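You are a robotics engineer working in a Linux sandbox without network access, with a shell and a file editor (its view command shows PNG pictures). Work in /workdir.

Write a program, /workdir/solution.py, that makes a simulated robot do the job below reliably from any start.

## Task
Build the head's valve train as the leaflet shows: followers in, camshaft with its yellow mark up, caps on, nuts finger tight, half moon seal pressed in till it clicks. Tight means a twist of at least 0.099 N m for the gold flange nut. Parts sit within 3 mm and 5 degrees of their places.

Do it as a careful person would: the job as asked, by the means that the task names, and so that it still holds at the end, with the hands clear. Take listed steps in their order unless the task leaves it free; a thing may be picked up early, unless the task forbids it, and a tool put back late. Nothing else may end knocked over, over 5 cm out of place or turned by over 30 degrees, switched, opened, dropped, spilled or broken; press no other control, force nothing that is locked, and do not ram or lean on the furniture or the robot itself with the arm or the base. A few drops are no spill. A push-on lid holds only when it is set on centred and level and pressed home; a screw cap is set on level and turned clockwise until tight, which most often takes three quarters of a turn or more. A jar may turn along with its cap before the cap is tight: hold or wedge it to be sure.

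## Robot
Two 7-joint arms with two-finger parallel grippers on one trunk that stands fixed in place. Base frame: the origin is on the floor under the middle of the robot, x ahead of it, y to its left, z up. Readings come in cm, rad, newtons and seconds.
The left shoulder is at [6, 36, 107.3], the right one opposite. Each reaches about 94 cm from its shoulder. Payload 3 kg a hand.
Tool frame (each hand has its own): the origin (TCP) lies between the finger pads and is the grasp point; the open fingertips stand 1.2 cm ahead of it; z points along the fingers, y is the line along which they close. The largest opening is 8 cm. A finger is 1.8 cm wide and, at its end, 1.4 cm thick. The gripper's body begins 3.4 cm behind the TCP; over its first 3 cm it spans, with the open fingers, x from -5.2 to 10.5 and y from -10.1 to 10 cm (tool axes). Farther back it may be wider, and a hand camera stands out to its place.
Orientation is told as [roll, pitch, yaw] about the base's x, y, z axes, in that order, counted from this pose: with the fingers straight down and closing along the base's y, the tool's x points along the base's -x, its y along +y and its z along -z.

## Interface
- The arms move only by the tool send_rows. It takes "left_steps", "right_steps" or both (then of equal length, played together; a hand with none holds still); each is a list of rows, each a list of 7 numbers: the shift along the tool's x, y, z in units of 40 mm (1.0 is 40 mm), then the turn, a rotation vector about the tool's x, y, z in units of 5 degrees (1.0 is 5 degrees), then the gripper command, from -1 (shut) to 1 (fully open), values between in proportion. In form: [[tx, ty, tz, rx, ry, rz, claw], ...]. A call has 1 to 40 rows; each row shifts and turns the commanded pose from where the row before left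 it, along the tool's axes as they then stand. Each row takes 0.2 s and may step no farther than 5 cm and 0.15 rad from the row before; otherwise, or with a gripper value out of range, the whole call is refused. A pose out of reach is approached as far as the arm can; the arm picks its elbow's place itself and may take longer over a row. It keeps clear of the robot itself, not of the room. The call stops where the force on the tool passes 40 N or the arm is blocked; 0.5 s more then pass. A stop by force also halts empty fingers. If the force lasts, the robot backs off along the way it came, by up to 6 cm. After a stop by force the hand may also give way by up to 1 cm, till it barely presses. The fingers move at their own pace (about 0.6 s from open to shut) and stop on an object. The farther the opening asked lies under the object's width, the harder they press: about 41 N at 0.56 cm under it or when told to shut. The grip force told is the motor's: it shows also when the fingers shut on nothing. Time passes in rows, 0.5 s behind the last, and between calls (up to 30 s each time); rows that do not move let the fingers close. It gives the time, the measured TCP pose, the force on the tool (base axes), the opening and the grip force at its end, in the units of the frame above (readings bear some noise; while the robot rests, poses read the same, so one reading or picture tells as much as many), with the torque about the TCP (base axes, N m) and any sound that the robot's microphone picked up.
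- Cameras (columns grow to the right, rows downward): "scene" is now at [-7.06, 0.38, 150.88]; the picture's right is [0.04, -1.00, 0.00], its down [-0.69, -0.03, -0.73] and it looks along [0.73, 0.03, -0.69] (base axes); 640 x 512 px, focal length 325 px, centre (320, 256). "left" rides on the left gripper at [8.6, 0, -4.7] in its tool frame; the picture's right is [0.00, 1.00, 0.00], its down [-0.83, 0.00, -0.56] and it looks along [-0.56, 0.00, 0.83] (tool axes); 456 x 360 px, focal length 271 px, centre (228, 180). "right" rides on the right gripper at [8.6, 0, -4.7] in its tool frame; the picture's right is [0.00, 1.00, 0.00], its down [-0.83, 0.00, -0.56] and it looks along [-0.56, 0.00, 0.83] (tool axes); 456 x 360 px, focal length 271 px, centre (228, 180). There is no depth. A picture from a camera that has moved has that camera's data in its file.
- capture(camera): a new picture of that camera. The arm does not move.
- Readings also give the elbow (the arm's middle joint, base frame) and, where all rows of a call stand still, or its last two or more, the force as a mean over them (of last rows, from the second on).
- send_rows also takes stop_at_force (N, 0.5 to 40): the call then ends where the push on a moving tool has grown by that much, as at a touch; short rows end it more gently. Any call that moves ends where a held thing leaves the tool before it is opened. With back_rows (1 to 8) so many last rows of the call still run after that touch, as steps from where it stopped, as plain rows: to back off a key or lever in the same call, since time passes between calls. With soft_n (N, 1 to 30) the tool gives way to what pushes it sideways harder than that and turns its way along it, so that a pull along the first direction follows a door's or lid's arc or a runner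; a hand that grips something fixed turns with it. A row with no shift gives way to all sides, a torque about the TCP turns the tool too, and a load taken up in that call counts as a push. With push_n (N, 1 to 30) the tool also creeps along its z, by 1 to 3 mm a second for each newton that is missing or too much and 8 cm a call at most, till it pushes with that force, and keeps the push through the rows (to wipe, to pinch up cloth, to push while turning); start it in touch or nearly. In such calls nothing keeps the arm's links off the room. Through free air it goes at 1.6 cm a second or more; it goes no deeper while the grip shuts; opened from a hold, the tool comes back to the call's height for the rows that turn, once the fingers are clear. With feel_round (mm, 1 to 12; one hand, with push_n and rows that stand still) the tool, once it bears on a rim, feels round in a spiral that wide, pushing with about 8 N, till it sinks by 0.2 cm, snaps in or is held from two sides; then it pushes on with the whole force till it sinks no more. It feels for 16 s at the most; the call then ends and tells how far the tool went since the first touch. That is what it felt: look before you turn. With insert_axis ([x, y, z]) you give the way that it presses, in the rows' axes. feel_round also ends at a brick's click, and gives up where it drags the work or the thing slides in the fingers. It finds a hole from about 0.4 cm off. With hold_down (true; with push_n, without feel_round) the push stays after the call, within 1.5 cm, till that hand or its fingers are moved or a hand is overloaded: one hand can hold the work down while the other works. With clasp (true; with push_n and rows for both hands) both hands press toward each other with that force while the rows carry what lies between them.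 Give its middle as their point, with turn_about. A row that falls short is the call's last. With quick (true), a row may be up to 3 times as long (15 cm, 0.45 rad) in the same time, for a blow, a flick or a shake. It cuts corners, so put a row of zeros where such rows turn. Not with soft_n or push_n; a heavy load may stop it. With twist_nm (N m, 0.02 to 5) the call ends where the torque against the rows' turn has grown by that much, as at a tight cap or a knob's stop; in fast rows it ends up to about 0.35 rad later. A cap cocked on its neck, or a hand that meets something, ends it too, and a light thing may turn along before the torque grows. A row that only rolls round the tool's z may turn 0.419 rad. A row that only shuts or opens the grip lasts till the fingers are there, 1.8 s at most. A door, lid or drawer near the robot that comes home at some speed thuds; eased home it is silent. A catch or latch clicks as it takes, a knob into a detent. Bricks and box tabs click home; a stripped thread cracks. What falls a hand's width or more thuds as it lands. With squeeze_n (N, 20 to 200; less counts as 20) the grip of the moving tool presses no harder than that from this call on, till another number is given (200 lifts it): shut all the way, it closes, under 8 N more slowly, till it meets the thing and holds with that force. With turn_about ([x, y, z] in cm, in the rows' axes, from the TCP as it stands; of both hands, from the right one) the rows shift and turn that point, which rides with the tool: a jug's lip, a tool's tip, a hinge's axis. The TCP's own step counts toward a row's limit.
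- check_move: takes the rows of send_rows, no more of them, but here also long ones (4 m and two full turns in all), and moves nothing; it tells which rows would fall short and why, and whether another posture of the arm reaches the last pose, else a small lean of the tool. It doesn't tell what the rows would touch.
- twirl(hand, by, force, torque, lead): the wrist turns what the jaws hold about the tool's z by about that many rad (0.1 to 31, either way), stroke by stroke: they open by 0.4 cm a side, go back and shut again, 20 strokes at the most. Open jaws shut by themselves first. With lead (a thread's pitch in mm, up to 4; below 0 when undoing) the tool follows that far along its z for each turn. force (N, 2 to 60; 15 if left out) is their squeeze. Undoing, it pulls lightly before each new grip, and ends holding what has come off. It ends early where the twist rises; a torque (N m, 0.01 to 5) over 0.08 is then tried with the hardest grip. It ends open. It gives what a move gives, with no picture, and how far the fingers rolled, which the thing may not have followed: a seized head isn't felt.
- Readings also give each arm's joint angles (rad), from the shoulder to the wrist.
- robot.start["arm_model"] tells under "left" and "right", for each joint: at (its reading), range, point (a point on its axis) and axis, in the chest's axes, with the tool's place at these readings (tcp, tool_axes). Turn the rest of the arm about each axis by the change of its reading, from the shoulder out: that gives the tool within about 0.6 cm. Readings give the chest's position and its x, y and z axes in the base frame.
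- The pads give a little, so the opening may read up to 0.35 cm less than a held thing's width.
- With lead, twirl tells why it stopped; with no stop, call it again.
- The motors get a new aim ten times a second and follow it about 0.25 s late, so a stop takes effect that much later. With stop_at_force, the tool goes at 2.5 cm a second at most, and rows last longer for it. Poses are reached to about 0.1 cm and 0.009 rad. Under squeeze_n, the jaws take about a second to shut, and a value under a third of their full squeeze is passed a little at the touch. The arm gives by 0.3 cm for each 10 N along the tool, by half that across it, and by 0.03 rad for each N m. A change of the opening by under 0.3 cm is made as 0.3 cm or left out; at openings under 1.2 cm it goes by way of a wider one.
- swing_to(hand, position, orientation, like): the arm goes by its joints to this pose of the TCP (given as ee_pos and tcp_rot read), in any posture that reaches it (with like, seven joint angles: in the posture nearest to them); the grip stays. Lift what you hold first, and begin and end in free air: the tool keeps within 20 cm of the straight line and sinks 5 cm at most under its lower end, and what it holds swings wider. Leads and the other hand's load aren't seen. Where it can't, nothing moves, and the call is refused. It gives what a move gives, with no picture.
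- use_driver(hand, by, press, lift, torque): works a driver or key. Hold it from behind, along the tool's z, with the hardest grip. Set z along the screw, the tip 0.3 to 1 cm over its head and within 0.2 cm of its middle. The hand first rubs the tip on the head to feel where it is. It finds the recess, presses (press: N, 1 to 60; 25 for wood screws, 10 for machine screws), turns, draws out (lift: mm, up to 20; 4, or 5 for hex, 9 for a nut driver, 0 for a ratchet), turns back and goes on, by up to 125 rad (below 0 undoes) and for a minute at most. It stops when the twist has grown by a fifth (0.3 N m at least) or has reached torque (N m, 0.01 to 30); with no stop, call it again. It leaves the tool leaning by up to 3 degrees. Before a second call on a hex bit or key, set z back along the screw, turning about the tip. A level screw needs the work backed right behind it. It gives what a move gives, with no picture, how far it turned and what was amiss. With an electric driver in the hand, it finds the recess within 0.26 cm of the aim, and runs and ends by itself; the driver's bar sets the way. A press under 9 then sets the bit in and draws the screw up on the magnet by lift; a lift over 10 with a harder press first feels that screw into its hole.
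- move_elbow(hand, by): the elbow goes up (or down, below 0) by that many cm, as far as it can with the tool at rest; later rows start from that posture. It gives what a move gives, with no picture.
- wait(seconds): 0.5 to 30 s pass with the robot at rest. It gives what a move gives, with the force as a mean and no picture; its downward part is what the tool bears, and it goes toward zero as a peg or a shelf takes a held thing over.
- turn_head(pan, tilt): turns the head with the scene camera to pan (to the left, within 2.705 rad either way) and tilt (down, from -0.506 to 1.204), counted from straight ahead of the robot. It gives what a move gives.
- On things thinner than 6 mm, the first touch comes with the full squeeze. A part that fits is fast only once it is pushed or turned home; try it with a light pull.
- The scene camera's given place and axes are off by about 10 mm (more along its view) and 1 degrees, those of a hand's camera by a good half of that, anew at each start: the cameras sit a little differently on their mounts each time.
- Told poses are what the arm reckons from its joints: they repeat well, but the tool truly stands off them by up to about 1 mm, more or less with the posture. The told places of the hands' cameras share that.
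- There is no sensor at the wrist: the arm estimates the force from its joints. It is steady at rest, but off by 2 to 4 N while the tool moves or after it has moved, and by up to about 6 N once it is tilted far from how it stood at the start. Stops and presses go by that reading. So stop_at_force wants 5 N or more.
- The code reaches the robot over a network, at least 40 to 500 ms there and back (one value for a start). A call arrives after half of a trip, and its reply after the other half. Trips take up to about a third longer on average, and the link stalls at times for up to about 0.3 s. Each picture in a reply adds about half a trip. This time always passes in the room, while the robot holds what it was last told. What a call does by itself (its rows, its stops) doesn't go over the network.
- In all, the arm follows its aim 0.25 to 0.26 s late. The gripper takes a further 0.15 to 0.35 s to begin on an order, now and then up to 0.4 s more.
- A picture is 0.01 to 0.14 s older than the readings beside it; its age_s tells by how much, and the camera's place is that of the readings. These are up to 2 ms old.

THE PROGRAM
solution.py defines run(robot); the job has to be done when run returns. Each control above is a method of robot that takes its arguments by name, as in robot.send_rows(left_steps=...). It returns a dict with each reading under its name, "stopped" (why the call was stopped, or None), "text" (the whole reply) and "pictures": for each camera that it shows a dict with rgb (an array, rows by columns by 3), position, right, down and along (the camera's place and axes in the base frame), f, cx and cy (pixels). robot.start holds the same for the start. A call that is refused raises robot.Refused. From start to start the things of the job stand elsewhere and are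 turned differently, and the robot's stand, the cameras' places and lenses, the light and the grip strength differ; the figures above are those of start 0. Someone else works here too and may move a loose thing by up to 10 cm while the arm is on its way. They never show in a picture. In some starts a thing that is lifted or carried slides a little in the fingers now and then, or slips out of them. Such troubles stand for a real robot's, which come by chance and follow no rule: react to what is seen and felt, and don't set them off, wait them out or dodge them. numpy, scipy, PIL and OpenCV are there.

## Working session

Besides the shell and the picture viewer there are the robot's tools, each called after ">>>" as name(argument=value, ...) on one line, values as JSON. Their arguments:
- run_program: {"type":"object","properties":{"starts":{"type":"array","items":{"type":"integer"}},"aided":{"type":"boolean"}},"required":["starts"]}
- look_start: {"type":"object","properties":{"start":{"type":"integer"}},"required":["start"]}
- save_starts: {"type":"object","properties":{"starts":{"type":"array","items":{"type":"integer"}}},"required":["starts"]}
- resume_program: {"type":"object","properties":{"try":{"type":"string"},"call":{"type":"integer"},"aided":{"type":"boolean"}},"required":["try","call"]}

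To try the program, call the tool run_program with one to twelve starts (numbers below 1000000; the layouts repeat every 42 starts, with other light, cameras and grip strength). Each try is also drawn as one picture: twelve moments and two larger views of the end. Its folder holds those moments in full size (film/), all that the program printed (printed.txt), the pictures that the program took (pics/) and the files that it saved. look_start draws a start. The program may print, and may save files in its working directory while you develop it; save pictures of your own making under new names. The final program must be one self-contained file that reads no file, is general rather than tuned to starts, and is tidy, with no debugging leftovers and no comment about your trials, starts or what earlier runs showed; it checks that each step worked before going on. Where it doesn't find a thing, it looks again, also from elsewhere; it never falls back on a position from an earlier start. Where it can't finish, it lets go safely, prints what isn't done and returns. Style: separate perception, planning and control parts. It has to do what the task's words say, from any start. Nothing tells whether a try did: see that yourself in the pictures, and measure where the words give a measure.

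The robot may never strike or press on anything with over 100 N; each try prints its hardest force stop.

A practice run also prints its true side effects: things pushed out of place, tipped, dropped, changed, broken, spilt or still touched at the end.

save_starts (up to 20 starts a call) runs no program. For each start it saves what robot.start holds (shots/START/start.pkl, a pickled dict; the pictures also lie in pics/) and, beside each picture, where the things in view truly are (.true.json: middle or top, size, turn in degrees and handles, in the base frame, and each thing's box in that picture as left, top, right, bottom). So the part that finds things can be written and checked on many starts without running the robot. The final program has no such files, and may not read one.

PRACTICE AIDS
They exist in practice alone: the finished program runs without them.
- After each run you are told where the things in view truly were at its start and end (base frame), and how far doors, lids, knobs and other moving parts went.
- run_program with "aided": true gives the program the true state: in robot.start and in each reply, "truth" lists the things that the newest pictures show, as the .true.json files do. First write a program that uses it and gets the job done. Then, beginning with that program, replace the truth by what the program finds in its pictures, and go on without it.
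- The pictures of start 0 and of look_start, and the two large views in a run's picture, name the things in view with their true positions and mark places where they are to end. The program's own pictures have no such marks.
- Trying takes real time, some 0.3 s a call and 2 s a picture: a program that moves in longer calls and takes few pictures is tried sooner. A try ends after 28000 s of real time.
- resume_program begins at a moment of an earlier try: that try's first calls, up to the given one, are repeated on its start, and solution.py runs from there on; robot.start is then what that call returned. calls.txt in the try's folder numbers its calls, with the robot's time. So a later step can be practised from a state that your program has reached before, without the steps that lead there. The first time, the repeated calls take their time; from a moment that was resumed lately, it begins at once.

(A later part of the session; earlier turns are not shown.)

```bash
cd /workdir && cat dev/src/f_control.py; sed -n 1,260p dev/src/g_job.py
```

```text
# ============================================================================
# Control: an arm, commanded in the head's frame
# ============================================================================

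class Lost(Trouble):
    """A part is not where it was thought to be."""


class Dropped(Lost):
    """A part has left the fingers."""


class Stuck(Exception):
    """The job cannot be finished."""


class Arm:
    """Sends poses as rows and keeps track of the commanded pose, its aim."""

    EASY_JOINTS = np.array([-0.6, 0.35, 0, 1.6, 0, 1.2, -0.8])

    def __init__(self, robot, side, readings):
        self.robot, self.side, self.readings = robot, side, readings
        self.sign = 1 if side == "left" else -1
        self.origin = np.eye(4)
        self.mount = CAMERA_MOUNT
        self.aim = self.pose
        self.opening = 8.0
        self.parked = False
        self.shunned = []
        self.heard_click = False

    @property
    def pose(self):
        roll, pitch, yaw = np.degrees(self.readings[self.side + "_tcp_rot"])
        return inverse(self.origin) @ tool_pose(self.readings[self.side + "_ee_pos"], yaw, pitch, roll)

    @property
    def gap(self):
        return self.readings[self.side + "_finger_gap"]

    @property
    def shoulder(self):
        return apply(inverse(self.origin), np.add(self.readings["chest position"], [6, 36 * self.sign, 0]))

    @property
    def parking(self):
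        return inverse(self.origin) @ tool_pose((60, 74 * self.sign, 112), -10 * self.sign)

    @property
    def contorted(self):
        """Whether the shoulder or the wrist has flipped over, which leaves the arm little room to move."""
        joints = np.array(self.readings[self.side + "_joint angles"])
        return np.any(np.abs(joints[[0, 2, 4]]) > [1.9, 1.5, 2.0]) or joints[5] < -0.1

    def rebase(self, origin):
        """From now on, reckons from this pose of the present frame."""
        self.origin = self.origin @ origin
        self.aim = inverse(origin) @ self.aim

    def look(self):
        return View(self.robot.capture(camera=self.side)["pictures"][self.side], self.pose, self.mount, self.gap)

    def play(self, steps, **options):
        """Plays poses, and numbers as finger openings; tells why the robot stopped, if it did."""
        for first in range(0, len(steps), 40):
            rows = []
            for step in steps[first:first + 40]:
                pose, self.opening = (self.aim, step) if np.isscalar(step) else (step, self.opening)
                change = inverse(self.aim) @ pose
                turn = Rotation.from_matrix(change[:3, :3]).as_rotvec(degrees=True)
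                rows.append(np.round([*change[:3, 3] / 4, *turn / 5, self.opening / 4 - 1], 7).tolist())
                self.aim = pose
            try:
                self.readings.update(self.robot.send_rows(**{self.side + "_steps": rows}, **options))
            except self.robot.Refused as refusal:
                self.aim = self.pose
                raise Trouble(f"a move was refused: {refusal}") from refusal
            self.heard_click |= any(sound in self.readings["text"] for sound in ("click", "snap"))
            stop = self.readings["stopped"]
            if stop:
                self.aim = self.pose
                if "left the tool" in stop:
                    raise Dropped("the part left the fingers")
                return stop
        return None

    def off_aim(self):
        miss = inverse(self.aim) @ self.pose
        return np.linalg.norm(miss[:3, 3]) > 0.45 or Rotation.from_matrix(miss[:3, :3]).magnitude() > 0.04

    def follow(self, poses):
        """Goes through free air to the last pose and comes to rest there."""
        goal = poses[-1]
        for _ in range(3):
            stop = self.play(poses + [goal] * 2)
            if stop:
                raise Trouble(f"the {self.side} arm was stopped on its way: {stop}")
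            if not self.off_aim():
                miss = inverse(self.aim) @ self.pose
                turn = Rotation.from_matrix(miss[:3, :3]).as_rotvec(degrees=True)
                self.aim = self.aim @ shift(*miss[:3, 3] / 2) @ spin(*turn / 2)
                return
            self.aim = self.pose
            poses = glide(self, self.aim, goal)
        raise Trouble(f"the {self.side} arm falls short")

    def swing_home(self):
        """Goes by the joints to the parking pose, in an easy posture."""
        home = self.origin @ self.parking
        orientation = Rotation.from_matrix((home @ FINGERS_DOWN)[:3, :3]).as_euler("xyz")
        like = self.EASY_JOINTS * [self.sign, 1, 1, 1, 1, 1, 1]
        try:
            self.readings.update(self.robot.swing_to(
                hand=self.side, position=home[:3, 3].tolist(), orientation=orientation.tolist(), like=like.tolist()))
        except self.robot.Refused as refusal:
            raise Trouble(f"a swing was refused: {refusal}") from refusal
        self.aim = self.pose

    def go(self, goal, step=2.0):
        self.follow(glide(self, self.aim, goal, step))

    def rise(self, height):
        self.go(within_reach(self, shift(z=height) @ self.aim))

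    def touch(self, goal, force, step=0.2):
        """Goes slowly toward a goal; tells whether something was in the way."""
        stop = self.play(glide(self, self.aim, goal, step) + [goal], stop_at_force=force)
        if self.off_aim():
            self.aim = self.pose
        return stop is not None

    def feel_in(self, width_mm):
        """Feels round on a rim till the held part sinks in; tells whether it was felt to be in."""
        stop = self.play([self.aim] * 3, push_n=6, feel_round=width_mm, insert_axis=(-self.aim[2, :3]).tolist())
        self.aim = self.pose
        return "held from two sides" in (stop or "")

    def open_to(self, opening):
        self.play([float(min(opening, 8)), self.aim])

    def close(self, squeeze):
        self.play([0.0, self.aim, self.aim], squeeze_n=squeeze)

    def press(self, pose, span, force, step=0.1):
        """Presses down through a span of heights over a pose and lifts off again; returns where it stopped."""
        self.go(shift(z=span[0]) @ pose)
        self.touch(shift(z=span[1]) @ pose, force, step)
        height = self.pose[2, 3] - pose[2, 3]
        self.go(shift(z=span[0]) @ pose)
        return height


# ============================================================================
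# The job
# ============================================================================

@dataclass
class Fit:
    """How a kind of part goes in, by its heights over its seat.

    It meets the head at the first, is surely inside below the second, and rests at the last.
    It is let go at the third, or lower if the hand has room. It is carried with a clearance.
    """

    seats: list
    meets: float
    inside: float
    let_go: float
    rests: float
    squeeze: float = 60
    clearance: float = 1.5


FITS = {
    FOLLOWER: Fit([shift(0, y, -4.35) for y in BORES], 1.75, 1.35, 1.15, 0),
    CAMSHAFT: Fit([shift()], 1.5, 0.25, 0, 0, clearance=4),
    CAP: Fit([shift(0, y, 0) for y in BEARINGS], 3.1, 2.5, 1.1, 0),
    NUT: Fit([shift(x, y, 2) for y in BEARINGS for x in (-STUD_X, STUD_X)], 1.1, 0.92, 0.7, 0.7),
    SEAL: Fit([shift(0, NOTCH_Y, 0)], 0.9, 0.72, 0.6, 0.15, squeeze=25),
}
LIKENESS = {FOLLOWER: 0.36, CAMSHAFT: 0.16, CAP: 0.45, NUT: 0.28, SEAL: 0.18}
NO_LOAD = np.zeros((0, 3))
NUT_LEAD, NUT_OPENING, LOWEST_TIPS = 0.125, 2.2, 2.4


def tips_at(nut):
    """The fingertips' height for turning a nut on its stud: over its flange, and clear of the cap."""
    return max(LOWEST_TIPS, nut.pose[2, 3] + 0.3)


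def seat_of(part):
    """The seat in which a part stands, or None."""
    fit, symmetry = FITS[part.kind], part.kind.symmetry
    square = part.kind in (FOLLOWER, NUT) or abs((yaw_of(part.pose) + 8) % symmetry - 8) < 8
    for seat in fit.seats if square and part.upright else []:
        x, y, z = (part.pose - seat)[:3, 3]
        if np.hypot(x, y) < 0.35 and -0.5 < z < fit.inside:
            return seat
    return None


class Bench:
    """What is known of the bench, and the looking that keeps this up to date."""

    LOOK_FIRST = {FOLLOWER: (-7, 23), CAMSHAFT: (-15, -1), NUT: (-14, -26), CAP: (-4, -26), SEAL: (5, -26)}
    LOOK_NEXT = [(-16, 20), (3, 26), (-16, 9), (-16, -12), (-8, -38), (4, -38)]

    def __init__(self, robot):
        readings = dict(robot.start)
        self.arms = [Arm(robot, side, readings) for side in ("left", "right")]
        self.parts = []
        self.rest = None
        self.surveys = []
        self.mistaken = []
        self.taken = []

    @property
    def working_arm(self):
        return min(self.arms, key=lambda arm: arm.parked)

    def relief(self, without=None):
        return Relief([part for part in self.parts if part is not without], self.rest)

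    def loose(self, kind):
        return [part for part in self.parts if part.kind is kind and not part.fitted]

    def missing(self, kind):
        return len(FITS[kind].seats) - sum(part.kind is kind for part in self.parts)

    def spots(self, kind, rough=False):
        """Where a part may be set down: on bare bench or, if it is set down neatly, also where its like has stood."""
        alike_kinds = {FOLLOWER: (FOLLOWER,), CAP: (CAP, NUT), NUT: (CAP, NUT)}.get(kind, ())
        spots = [[*part.centre[:2], part.foot, 3.5] for part in self.taken
                 if part.kind in alike_kinds and part.upright and part.foot < BENCH_Z + 2 and not rough]
        if self.rest is not None and not self.loose(CAMSHAFT) and not rough:
            spots += [[*apply(self.rest, [x, y, REST_PLATE]), 4.5 + x / 2] for x in (0, -1.9) for y in (0, -3, 3)]
        return np.vstack([*spots, bare_spots([view for _, view in self.surveys], self.relief())])

    def park(self, arm):
        if not arm.parked:
            with suppress(Trouble):
                arm.follow(route(arm, self.relief(), arm.parking, NO_LOAD))
            if arm.contorted or np.linalg.norm((arm.pose - arm.parking)[:3, 3]) > 3:
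                arm.swing_home()
            arm.parked = True

    def bring(self, arm, goal, hold=None):
        """Moves an arm clear of everything to a pose, with the other one out of the way."""
        for each in self.arms:
            if each is not arm or (arm.contorted and not hold):
                self.park(each)
        arm.parked = False
        if hold:
            load = apply(hold.pose, hold.part.shape.points[::3])
            way = route(arm, self.relief(hold.part), goal, load, FITS[hold.part.kind].clearance, 2.6)
        else:
            way = route(arm, self.relief(), goal, NO_LOAD)
        try:
            arm.follow(way)
        except Lost:
            raise
        except Trouble:
            arm.shunned.append(goal)
            raise

    def find_head(self):
        """Looks down on the bench here and there till the head shows, and makes it the frame."""
        for arm in self.arms:
            arm.rise(max(0, 113 - arm.aim[2, 3]))
            arm.swing_home()
            arm.parked = True
        for x, y in [(74, -4), (74, -17), (66, -34), (74, 9), (72, 24), (62, 40), (58, -14), (58, 8), (66, -52)]:
            arm = self.arms[y < 0]
            pose = plan_blind_look(arm, np.array([x, y, 82.0]))
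            if pose is None:
                continue
            over = within_reach(arm, shift(z=112 - pose[2, 3]) @ pose)
            arm.follow(glide(arm, arm.aim, over) + glide(arm, over, pose))
            head = find_head(arm.look())
            if head is not None:
                arm.parked = False
                for each in self.arms:
                    each.rebase(head)
                return
            arm.follow(glide(arm, arm.aim, over) + glide(arm, over, arm.parking))
        raise Stuck("the head is nowhere to be seen")

    def calibrate(self, arm):
        """Looks at the head from several sides and touches its wall, to learn where it and the camera are."""
        calibration = Calibration()
        for turn, pitch in [(135, 45), (100, 5), (55, 35), (5, 5), (-45, 35), (-95, 15), (-135, 35), (-20, 25),
                            (75, 15), (120, 25), (140, 5)]:
            pose = plan_head_look(arm, self.relief(), turn, pitch)
            if pose is not None:
                with suppress(Trouble):
                    self.bring(arm, pose)
                    calibration.add(arm.look())
            if len(calibration.sightings) >= 6:
                break
        if len(calibration.sightings) < 4 or calibration.misfit > 0.2:
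            raise Trouble(f"the {arm.side} camera does not make out the head")
        _, pose = plan_press([arm], self.relief(), [(-5.85, y, 0) for y in (-13, -4.75, 4.75, 13)], range(0, 360, 30))
        arm.close(20)
        self.bring(arm, calibration.head @ shift(z=2.5) @ pose)
        height = arm.press(calibration.head @ pose, (0.9, -0.9), 6)
        if abs(height) < 0.6:
            calibration.fix_height(calibration.head[2, 3] + height)
        arm.rebase(calibration.head)
        arm.mount = calibration.mount
        arm.opening = 8.0

    def overlook(self, point, distance, arms=None, unlike=()):
        """A picture from above a point, from another side if the first cannot be reached."""
        for _ in range(3):
            arm, pose = plan_look(arms or self.arms, self.relief(), point, distance, unlike)
            arm.opening = 8.0
            with suppress(Trouble):
                self.bring(arm, pose)
                return arm.look()
        raise Trouble("no camera gets over that place")

    def survey(self, point, distance=27):
        """Looks down on a patch of the bench, and keeps the picture to compare later ones with."""
        view = self.overlook(np.array(point, float), distance)
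        self.surveys.append((self.working_arm, view))
        return view

    def newcomers(self, kind, view, level, least):
        """The upright parts that a picture shows on a level, where no part is known to be."""
        found = []
        for part in sight_parts(kind, view, level, 3 if kind is CAMSHAFT else 6 + 2 * len(FITS[kind].seats)):
            relief = Relief(self.parts + found, None if kind is CAMSHAFT else self.rest)
            if likeness(part, [view]) < least or len(found) == self.missing(kind):
                break
            if relief.hides(part.core, view.eye).mean() < 0.15 and relief.room(part.centre[None])[0] < 4.5 and not self.doubted(part):
                found.append(part)
        return found

    def doubted(self, part):
        return sum(other.kind is part.kind and np.linalg.norm(part.centre - other.centre) < 1 for other in self.mistaken) > 1

    def search(self, kind):
        """Surveys the bench, from a likely place outward, till every part of a kind is accounted for."""
        level = BENCH_Z + (1.1 if kind is CAMSHAFT else 0.6)
        places = [*self.LOOK_FIRST.values(), *self.LOOK_NEXT]
        for place in sorted(places, key=lambda place: np.hypot(*np.subtract(place, self.LOOK_FIRST[kind]))):
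            if self.missing(kind):
                with suppress(Trouble):
                    self.parts += self.newcomers(kind, self.survey([*place, level]), level, LIKENESS[kind])
        if self.rest is None and self.loose(CAMSHAFT):
            self.rest = self.loose(CAMSHAFT)[0].pose

    def suspects(self, kind, near):
        """Places where a lost part may lie: the surveys are made again, the nearest first, and compared."""
        for arm, before in sorted(self.surveys, key=lambda survey: np.linalg.norm((survey[1].eye - near)[:2])):
            arm.opening = 8.0
            try:
                self.bring(arm, before.tool)
            except Trouble:
                continue
            view, relief = arm.look(), self.relief()
            levels = [BENCH_Z + 0.6] + [FLOOR_Z] * (kind is not FOLLOWER)
            points = [part.centre for level in levels for part in self.newcomers(kind, view, level, 0.85 * LIKENESS[kind])]
            size = 0.8 * min(kind.shape.radius, 2.5)
            pixels = changes(before, view, self.parts + self.taken, size * view.focal / 22)
            yield from points + [relief.hit(view.eye, sight, size + 0.3) for sight in view.sights(pixels)]

    def inspect(self, kind, point):
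        """Looks at a place from all round; returns how clearly a part of a kind shows there, and the part."""
        def possible(part):
            heights = relief.room(apply(part.pose, part.shape.points)[:, None])[0]
            lies = np.percentile(heights, 90) > 0.3 and heights.min() < 3 and part.foot > BENCH_Z - 0.35
            free = not any(map(part.overlaps, self.parts)) and not self.doubted(part)
            return free and (lies or seat_of(part) is not None)

        relief = Relief(self.parts, None if kind is CAMSHAFT else self.rest)
        views = []
        for _ in range(5):
            with suppress(Trouble):
                views.append(self.overlook(point, 25 if kind is CAMSHAFT else 15, unlike=[view.eye for view in views]))
        part = identify(kind, views, point, possible) if len(views) > 1 else None
        if part is None:
            return 0, None
        part.seat = seat_of(part)
        return self.clarity(part, views), part

    def clarity(self, part, views):
        """How surely some pictures show a part; 1 is beyond doubt.

        Less is asked of a follower on its side, whose flank mirrors the bench. More is asked of the seal,
        which any dark corner resembles, and of whatever looked the same in the surveys.
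        """
        seen, asked = likeness(part, views), LIKENESS[part.kind]
        if part.kind is FOLLOWER and abs(part.pose[2, 2]) < 0.3 and not part.in_head:
            asked *= 0.68
        if part.kind is SEAL:
            asked *= 1.25
        if not any(map(part.overlaps, self.taken)) and any(agreement(part, view) > 0.85 * seen for _, view in self.surveys):
            asked *= 1.25
        return seen / asked

    def recover(self, kind, near, first=()):
        """Finds a part that has dropped, toppled or been moved, looking at some places first."""
        best, inspected = (0, None), []
        for point in itertools.chain(first, self.suspects(kind, near)):
            if all(np.linalg.norm((point - other)[:2]) > 1.5 for other in inspected):
                inspected.append(point)
                best = max(best, self.inspect(kind, point), key=lambda found: found[0])
            if best[0] > 1:
                break
```

```bash
cd /workdir && sed -n 260,630p dev/src/g_job.py
```

```text
                break
        if best[0] > 0.8:
            self.parts.append(best[1])

    def measure(self, part, leg):
        """Finds a part's exact pose in two close pictures: one from above, one on the way down to it."""
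        kind, arm = part.kind, leg.arm
        guesses = [part]
        if kind is CAMSHAFT:
            views = [self.overlook(apply(part.pose, [0, y, 0]), 19) for y in (3, -12)]
        else:
            close = within_reach(arm, shift(z=3.5) @ leg.take)
            views = [self.overlook(part.centre, 15, [arm], [(close @ arm.mount)[:3, 3]])]
            arm.opening = min(8.0, leg.grip.width + OPEN_TO_TAKE + 1.5)
            self.bring(arm, close)
            views.append(arm.look())
            guesses += spot_parts(part, views[:1], np.r_[part.centre[:2], part.foot], 2, 1)
        guesses = [align(guess, views, sighted_freedoms(guess, views[0], 0.35, 1.1)) for guess in guesses]
        seen = clearest(guesses, views)[0]
        if kind is not CAMSHAFT:
            tilted = align(seen, views, tilt_freedoms(seen))
            seen = tilted if likeness(tilted, views) > 1.25 * likeness(seen, views) else seen
        scores = [likeness(seen, [view]) / LIKENESS[kind] for view in views]
        if np.mean(scores) < 1 or min(scores) < 0.65:
            raise Lost(f"the {kind.name} is not where it was")
        part.pose = seen.pose
        if kind is CAMSHAFT:
            part.pose = part.pose @ spin(y=np.clip(mark_angle(part.pose, views[1]) or 0, -25, 25))


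class Hold:
    """A part in an arm's fingers, with its pose in the tool's frame."""

    def __init__(self, arm, part, pose):
        self.arm, self.part, self.pose = arm, part, pose
        self.sway = 8 if part.kind is CAMSHAFT else 1
        self.looked, _ = self.seen(pose, arm.look(), 0.4, self.sway)

    def seen(self, guess, view, sink, turn):
        part = align(self.part.at(view.tool @ guess), [view], held_freedoms(view.tool, sink, turn))
        return inverse(view.tool) @ part.pose, agreement(part, view)

    def check(self):
        """Looks whether the part has slid in the fingers, allows for that and tells so; a long slide has to show clearly."""
        if self.arm.gap < 0.5:
            raise Dropped(f"the {self.part.kind.name} is not in the fingers")
        view = self.arm.look()
        doubts = ((0.5, self.sway), (1.4, self.sway), (1.4, 20))
        poses, scores = map(np.array, zip(*(self.seen(self.looked, view, *doubt) for doubt in doubts)))
        looked = poses[np.argmax(scores * (1, 0.85, 0.7) * (scores > (0, 0.25, 0.25)))]
        slide = looked @ inverse(self.looked)
        centre = apply(self.pose, self.part.shape.centre)
        moves = np.linalg.norm(apply(slide, centre) - centre)
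        turns = np.degrees(Rotation.from_matrix(slide[:3, :3]).magnitude())
        slid = moves > 0.15 or turns > (1 if self.part.kind is CAMSHAFT else 4)
        if slid:
            self.pose, self.looked = slide @ self.pose, looked
        return slid


class Job:
    """The steps of the leaflet, each made of moves that are checked as they go."""

    TRIES = 16

    def __init__(self, robot):
        self.bench = Bench(robot)
        self.arms = self.bench.arms
        self.part = None
        self.done = []

    def prepare(self):
        bench = self.bench
        bench.find_head()
        for arm in sorted(self.arms, key=lambda arm: arm.parked):
            bench.calibrate(arm)
        for kind in (FOLLOWER, CAMSHAFT, NUT, CAP):
            bench.search(kind)
        for point, distance in (((0, -7, FLOOR_Z), 22), ((0, 7, FLOOR_Z), 22), ((-17, 17, BENCH_Z), 27)):
            with suppress(Trouble):
                bench.survey(point, distance)

    def plan(self, parts, goal):
        """The part that gets to the goal most easily, and its next leg."""
        bench, kind = self.bench, parts[0].kind
        upright = [part for part in parts if part.upright]
        options = [(part, plan_direct(self.arms, bench.relief(part), part, goal)) for part in upright]
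        if upright and not any(leg and (leg.cost < 4 or kind is CAMSHAFT) for _, leg in options):
            spots = bench.spots(kind)
            options += [(part, plan_relay(self.arms, bench.relief(part), part, goal, spots)) for part in upright]
        if not any(leg for _, leg in options):
            spots = bench.spots(kind, rough=True)
            options = [(part, plan_rescue(self.arms, bench.relief(part), part, spots)) for part in parts]
        options = [(part, leg) for part, leg in options if leg]
        if not options:
            self.part = parts[0]
            raise Lost(f"no way to bring the {kind.name} to its place")
        return min(options, key=lambda option: option[1].cost + (0 if option[1].last else 1))

    def grasp(self, part, leg):
        """Closes the fingers on a part; returns its pose in the tool's frame."""
        arm = leg.arm
        arm.opening = min(8.0, leg.grip.width + OPEN_TO_TAKE)
        self.bench.bring(arm, shift(z=3.5) @ leg.take)
        arm.go(shift(z=2.6 if part.kind is CAMSHAFT else 1.4) @ leg.take)
        if arm.touch(leg.take, 9, 0.4) and arm.pose[2, 3] > leg.take[2, 3] + 0.2:
            arm.shunned.append(leg.take)
            arm.rise(3)
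            raise Lost(f"something is in the way at the {part.kind.name}")
        arm.close(FITS[part.kind].squeeze)
        if not leg.grasps(arm.gap):
            self.let_go(arm)
            raise Lost(f"the fingers did not get the {part.kind.name} properly")
        off = (inverse(leg.take) @ arm.pose)[:3, 3]
        return shift(-off[0], 0, -off[2]) @ inverse(leg.grip.pose)

    def let_go(self, arm):
        arm.open_to(arm.gap + OPEN_TO_LEAVE + 0.1)
        arm.rise(4.5)

    def carry(self, hold, place, above):
        """Brings a held part over a place; returns the tool's pose for leaving it there."""
        arm = hold.arm
        if hold.part.kind is CAMSHAFT:
            self.bench.bring(arm, within_reach(arm, shift(z=above + 6) @ place @ inverse(hold.pose)), hold)
            hold.check()
            arm.go(within_reach(arm, shift(z=above + 5.5) @ place @ inverse(hold.pose)))
            arm.touch(shift(z=above + 0.5) @ place @ inverse(hold.pose), 12, 0.5)
        else:
            self.bench.bring(arm, shift(z=above) @ place @ inverse(hold.pose), hold)
        slid = hold.check()
        leave = place @ inverse(hold.pose)
        if slid and np.isinf(strain(arm, self.bench.relief(hold.part), shift(z=0.8) @ leave[None], arm.gap, REACH + 1)[0]):
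            raise Trouble(f"the {hold.part.kind.name} has turned too far in the fingers")
        arm.go(shift(z=above - 0.4) @ leave)
        return leave

    def set_down(self, hold, place):
        """Lowers a held part onto whatever is under this place, and lets go."""
        arm = hold.arm
        leave = self.carry(hold, place, 2.2)
        if not arm.touch(shift(z=-2) @ leave, 6):
            raise Trouble(f"nothing bears the {hold.part.kind.name} there")
        hold.part.pose = arm.pose @ hold.pose
        if hold.part.kind is FOLLOWER and hold.part.upright and arm.pose[2, 3] > leave[2, 3] + 0.2:
            arm.feel_in(3)
            hold.part.pose = arm.pose @ hold.pose
        self.let_go(arm)

    def insert(self, hold, place):
        """Lowers a held part into its seat, feeling for the way in if it meets a rim, and lets go."""
        arm, part = hold.arm, hold.part
        fit, relief = FITS[part.kind], self.bench.relief(part)
        for width_mm in (3, 4, 5):
            leave = self.carry(hold, place, fit.meets - fit.let_go + 1.0)
            lower = np.array([shift(z=-depth) @ leave for depth in np.arange(0, fit.let_go - fit.rests + 0.26, 0.05)])
            roomy = np.isfinite(strain(arm, relief, lower, arm.gap + OPEN_TO_LEAVE, REACH + 0.4))
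            arm.touch(lower[max(0, np.cumprod(roomy).sum() - 1)], 12 if part.kind is CAMSHAFT else 6)
            seated, inside = leave[2, 3] - fit.let_go, fit.inside
            if arm.pose[2, 3] - seated > inside:
                rim = min(arm.pose[2, 3] - seated, fit.meets + 0.3)
                inside = max(inside, rim - (fit.meets - fit.inside) - 0.1)
                if arm.feel_in(width_mm) and part.kind is NUT:
                    inside = max(inside, fit.meets)
            if arm.pose[2, 3] - seated < inside:
                part.pose = shift(z=fit.rests - fit.let_go) @ place
                self.let_go(arm)
                return
        raise Trouble(f"the {part.kind.name} does not go in")

    def put_back(self, hold, take):
        """Frees the hand of a part that cannot be left where it was meant to go, in the pose in which it took it."""
        for _ in range(2):
            try:
                place = take @ hold.pose
                return self.set_down(hold, shift(*hold.part.centre - hold.part.at(place).centre) @ place)
            except Lost:
                raise
            except Trouble as trouble:
                print(trouble)
        hold.arm.touch(shift(z=BENCH_Z - hold.arm.aim[2, 3]) @ hold.arm.aim, 6, 0.5)
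        self.let_go(hold.arm)
        raise Dropped(f"the {hold.part.kind.name} was set down on the way")

    def move(self, part, leg):
        """Takes a part along one leg; if it cannot be left at the end, it is put back."""
        held = self.grasp(part, leg)
        self.bench.taken.append(part.at(part.pose))
        part.cradled = False
        hold = Hold(leg.arm, part, held)
        try:
            leg.arm.go(shift(z=1.6) @ leg.arm.aim, 0.6)
            (self.insert if leg.last else self.set_down)(hold, leg.leave @ inverse(leg.grip.pose))
        except Lost:
            raise
        except Trouble:
            leg.arm.shunned.append(leg.leave)
            self.put_back(hold, leg.take)
            raise

    def feel_seat(self, part):
        """Presses lightly on a part that was let go, and feels whether it has gone down into its seat."""
        top = apply(part.pose, [0, 0, part.shape.height])
        arm, flush = plan_press(self.arms, self.bench.relief(part), [top], range(0, 360, 30))
        above = FITS[part.kind].inside + 0.5
        arm.close(20)
        self.bench.bring(arm, shift(z=above + 0.5) @ flush)
        height = arm.press(flush, (above, -0.7), 7)
        if height < -0.4:
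            raise Lost(f"the {part.kind.name} is not in its seat")
        if height > 0.25:
            part.pose, part.seat = shift(z=height) @ part.pose, None
            raise Trouble(f"the {part.kind.name} has not gone down into its seat")

    def true_up(self, camshaft):
        """Rolls the camshaft in its bearings till its mark is up."""
        for _ in range(6):
            view = self.bench.overlook(np.array([0, SPROCKET_Y + 3, 0]), 17)
            seen = align(camshaft.at(np.eye(4)), [view], loose_freedoms(0.3, 0.3, 0.5))
            roll = mark_angle(seen.pose, view)
            if agreement(seen, view) < 0.6 * LIKENESS[CAMSHAFT] or np.linalg.norm(seen.pose[:3, 3]) > 0.35:
                raise Lost("the camshaft does not lie in its bearings")
            if roll is not None and abs(roll) < 2.5:
                return
            turned = camshaft.at(spin(y=np.clip(25 if roll is None else roll, -25, 25)))
            leg = plan_direct(self.arms, self.bench.relief(camshaft), turned, np.eye(4))
            if leg is None:
                break
            self.grasp(turned, leg)
            leg.arm.go(leg.leave)
            self.let_go(leg.arm)
        raise Trouble("the camshaft's mark is not up")

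    def run_down(self, nut):
        """Grips a nut on its stud by its flats, and winds it down till it is tight."""
        strokes = plan_strokes(self.arms, self.bench.relief(nut), nut.seat[:3, 3], LOWEST_TIPS)
        arm, yaw = strokes.arm, strokes.first - (strokes.first - yaw_of(nut.pose)) % 60
        tool = nut_tool(nut.seat[:3, 3], tips_at(nut), yaw, strokes.pitch)
        arm.opening = NUT_OPENING
        self.bench.bring(arm, shift(z=2) @ tool)
        try:
            arm.go(shift(z=1) @ tool)
            if arm.touch(tool, 9):
                raise Trouble("the fingers do not get round the nut")
            arm.close(FITS[NUT].squeeze)
            if not 1.1 < arm.gap < 1.34:
                raise (Lost if arm.gap < 1.0 else Trouble)("the fingers did not get the nut by its flats")
            self.wind(nut, strokes, yaw)
        finally:
            arm.open_to(NUT_OPENING)
            arm.rise(3)
        if nut.over_seat > 0.26:
            raise Trouble("the nut jams before it is down")

    def wind(self, nut, strokes, yaw):
        """Turns a gripped nut clockwise, stroke by stroke, till the fingers slip over its corners twice running."""
        def turning(start, end, tips):
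            count = int(np.ceil(abs(end - start) / (7.5 if strokes.pitch else 20) - 1e-6))
            return [nut_tool(nut.seat[:3, 3], tips, yaw, strokes.pitch) for yaw in np.linspace(start, end, count + 1)]

        arm, last = strokes.arm, strokes.first - strokes.sweep
        flats, slips, back = arm.gap, 0, []
        while slips < 2:
            if nut.over_seat < -0.45:
                raise Trouble("the nut turns and turns without getting tight")
            pressed = tips_at(nut) - (0.12 if nut.over_seat > 0.51 else 0.03)
            halfway, gaps = max(last, yaw - 30), []
            for steps in (back + turning(yaw, halfway, pressed), turning(halfway, last, pressed)[1:] + turning(last, last, pressed)):
                if arm.play(steps) or arm.gap < 1.0 or arm.off_aim():
                    raise Trouble("the fingers lost the nut")
                gaps.append(arm.gap)
            slips = slips + 1 if max(gaps) > flats + 0.06 else 0
            if not slips:
                nut.pose = nut.pose @ shift(z=NUT_LEAD * (last - yaw) / 360) @ spin(z=last - yaw)
            yaw = strokes.first
            back = [NUT_OPENING] + turning(last, yaw, pressed)[1:] + turning(yaw, yaw, tips_at(nut)) * 2 + [0.0]

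    def press_home(self, seal):
        """Presses the seal with the shut fingertips, harder each time, till it clicks."""
        for force, step in ((30, 0.1), (40, 0.2), (40, 0.35), (40, 0.5), (40, 0.5)):
            arm, flush = plan_press(self.arms, self.bench.relief(), [(0, NOTCH_Y + 0.7, 0)], (0, 180))
            arm.close(20)
            self.bench.bring(arm, shift(z=2.5) @ flush)
            if arm.press(flush, (1.5, -4.5), force, step) < -0.7:
                raise Lost("the seal is not in its notch")
            if any(each.heard_click for each in self.arms):
                arm.rise(4)
                return
        raise Stuck("the seal does not click")

    def candidates(self, kind):
        """The loose parts that may be taken next: first any that has fallen over or lies in the head."""
        bench = self.bench
        for look in (lambda: bench.search(kind), lambda: bench.recover(kind, np.zeros(3)), None):
            parts = [part for part in bench.loose(kind) if part.seat is None]
            if parts:
                return [part for part in parts if part.in_head or not part.upright] or parts
            if look:
                bench.mistaken.clear()
                look()
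        raise Stuck(f"no {kind.name} is to be seen")

    def fetch(self, kind, seat):
        """Takes the handiest part of a kind one leg nearer to a seat."""
        bench, goal = self.bench, shift(z=FITS[kind].let_go) @ seat
        self.part, leg = self.plan(self.candidates(kind), goal)
        if not leg.topples:
            bench.measure(self.part, leg)
            _, leg = self.plan([self.part], goal)
        self.move(self.part, leg)
        if leg.last:
            self.part.seat = seat
        elif leg.topples:
            bench.parts.remove(self.part)
            bench.recover(kind, self.part.centre, [self.part.centre])

    def fit(self, kind, seat):
        """Gets some part of a kind into a seat for good, whatever happens to it on the way."""
        bench = self.bench
        settle = {CAMSHAFT: self.true_up, NUT: self.run_down, SEAL: self.press_home}.get(kind, self.feel_seat)
        for arm in self.arms:
            arm.heard_click = False
        for _ in range(self.TRIES):
            try:
                self.part = next((part for part in bench.parts if part.seat is seat), None)
                if self.part is None:
                    self.fetch(kind, seat)
                else:
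                    settle(self.part)
                    self.part.fitted = True
                    return
            except Lost as trouble:
                print(trouble)
                bench.parts.remove(self.part)
                if not isinstance(trouble, Dropped):
                    bench.mistaken.append(self.part)
                bench.recover(kind, bench.working_arm.pose[:3, 3])
            except Trouble as trouble:
                print(trouble)
        raise Stuck(f"gave up on a {kind.name}")

    def build(self):
        self.prepare()
        for kind, fit in FITS.items():
            for seat in fit.seats:
                self.fit(kind, seat)
                self.done.append(kind)
            if kind is CAP:
                self.fit(CAMSHAFT, FITS[CAMSHAFT].seats[0])

    def withdraw(self):
        for arm in self.arms:
            with suppress(Trouble):
                self.bench.park(arm)


def run(robot):
    job = Job(robot)
    try:
        job.build()
    except (Stuck, Trouble) as trouble:
        print("stopped:", trouble)
    job.withdraw()
    for kind, fit in FITS.items():
        if job.done.count(kind) < len(fit.seats):
            print(f"not done: {len(fit.seats) - job.done.count(kind)} x {kind.name}")
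```

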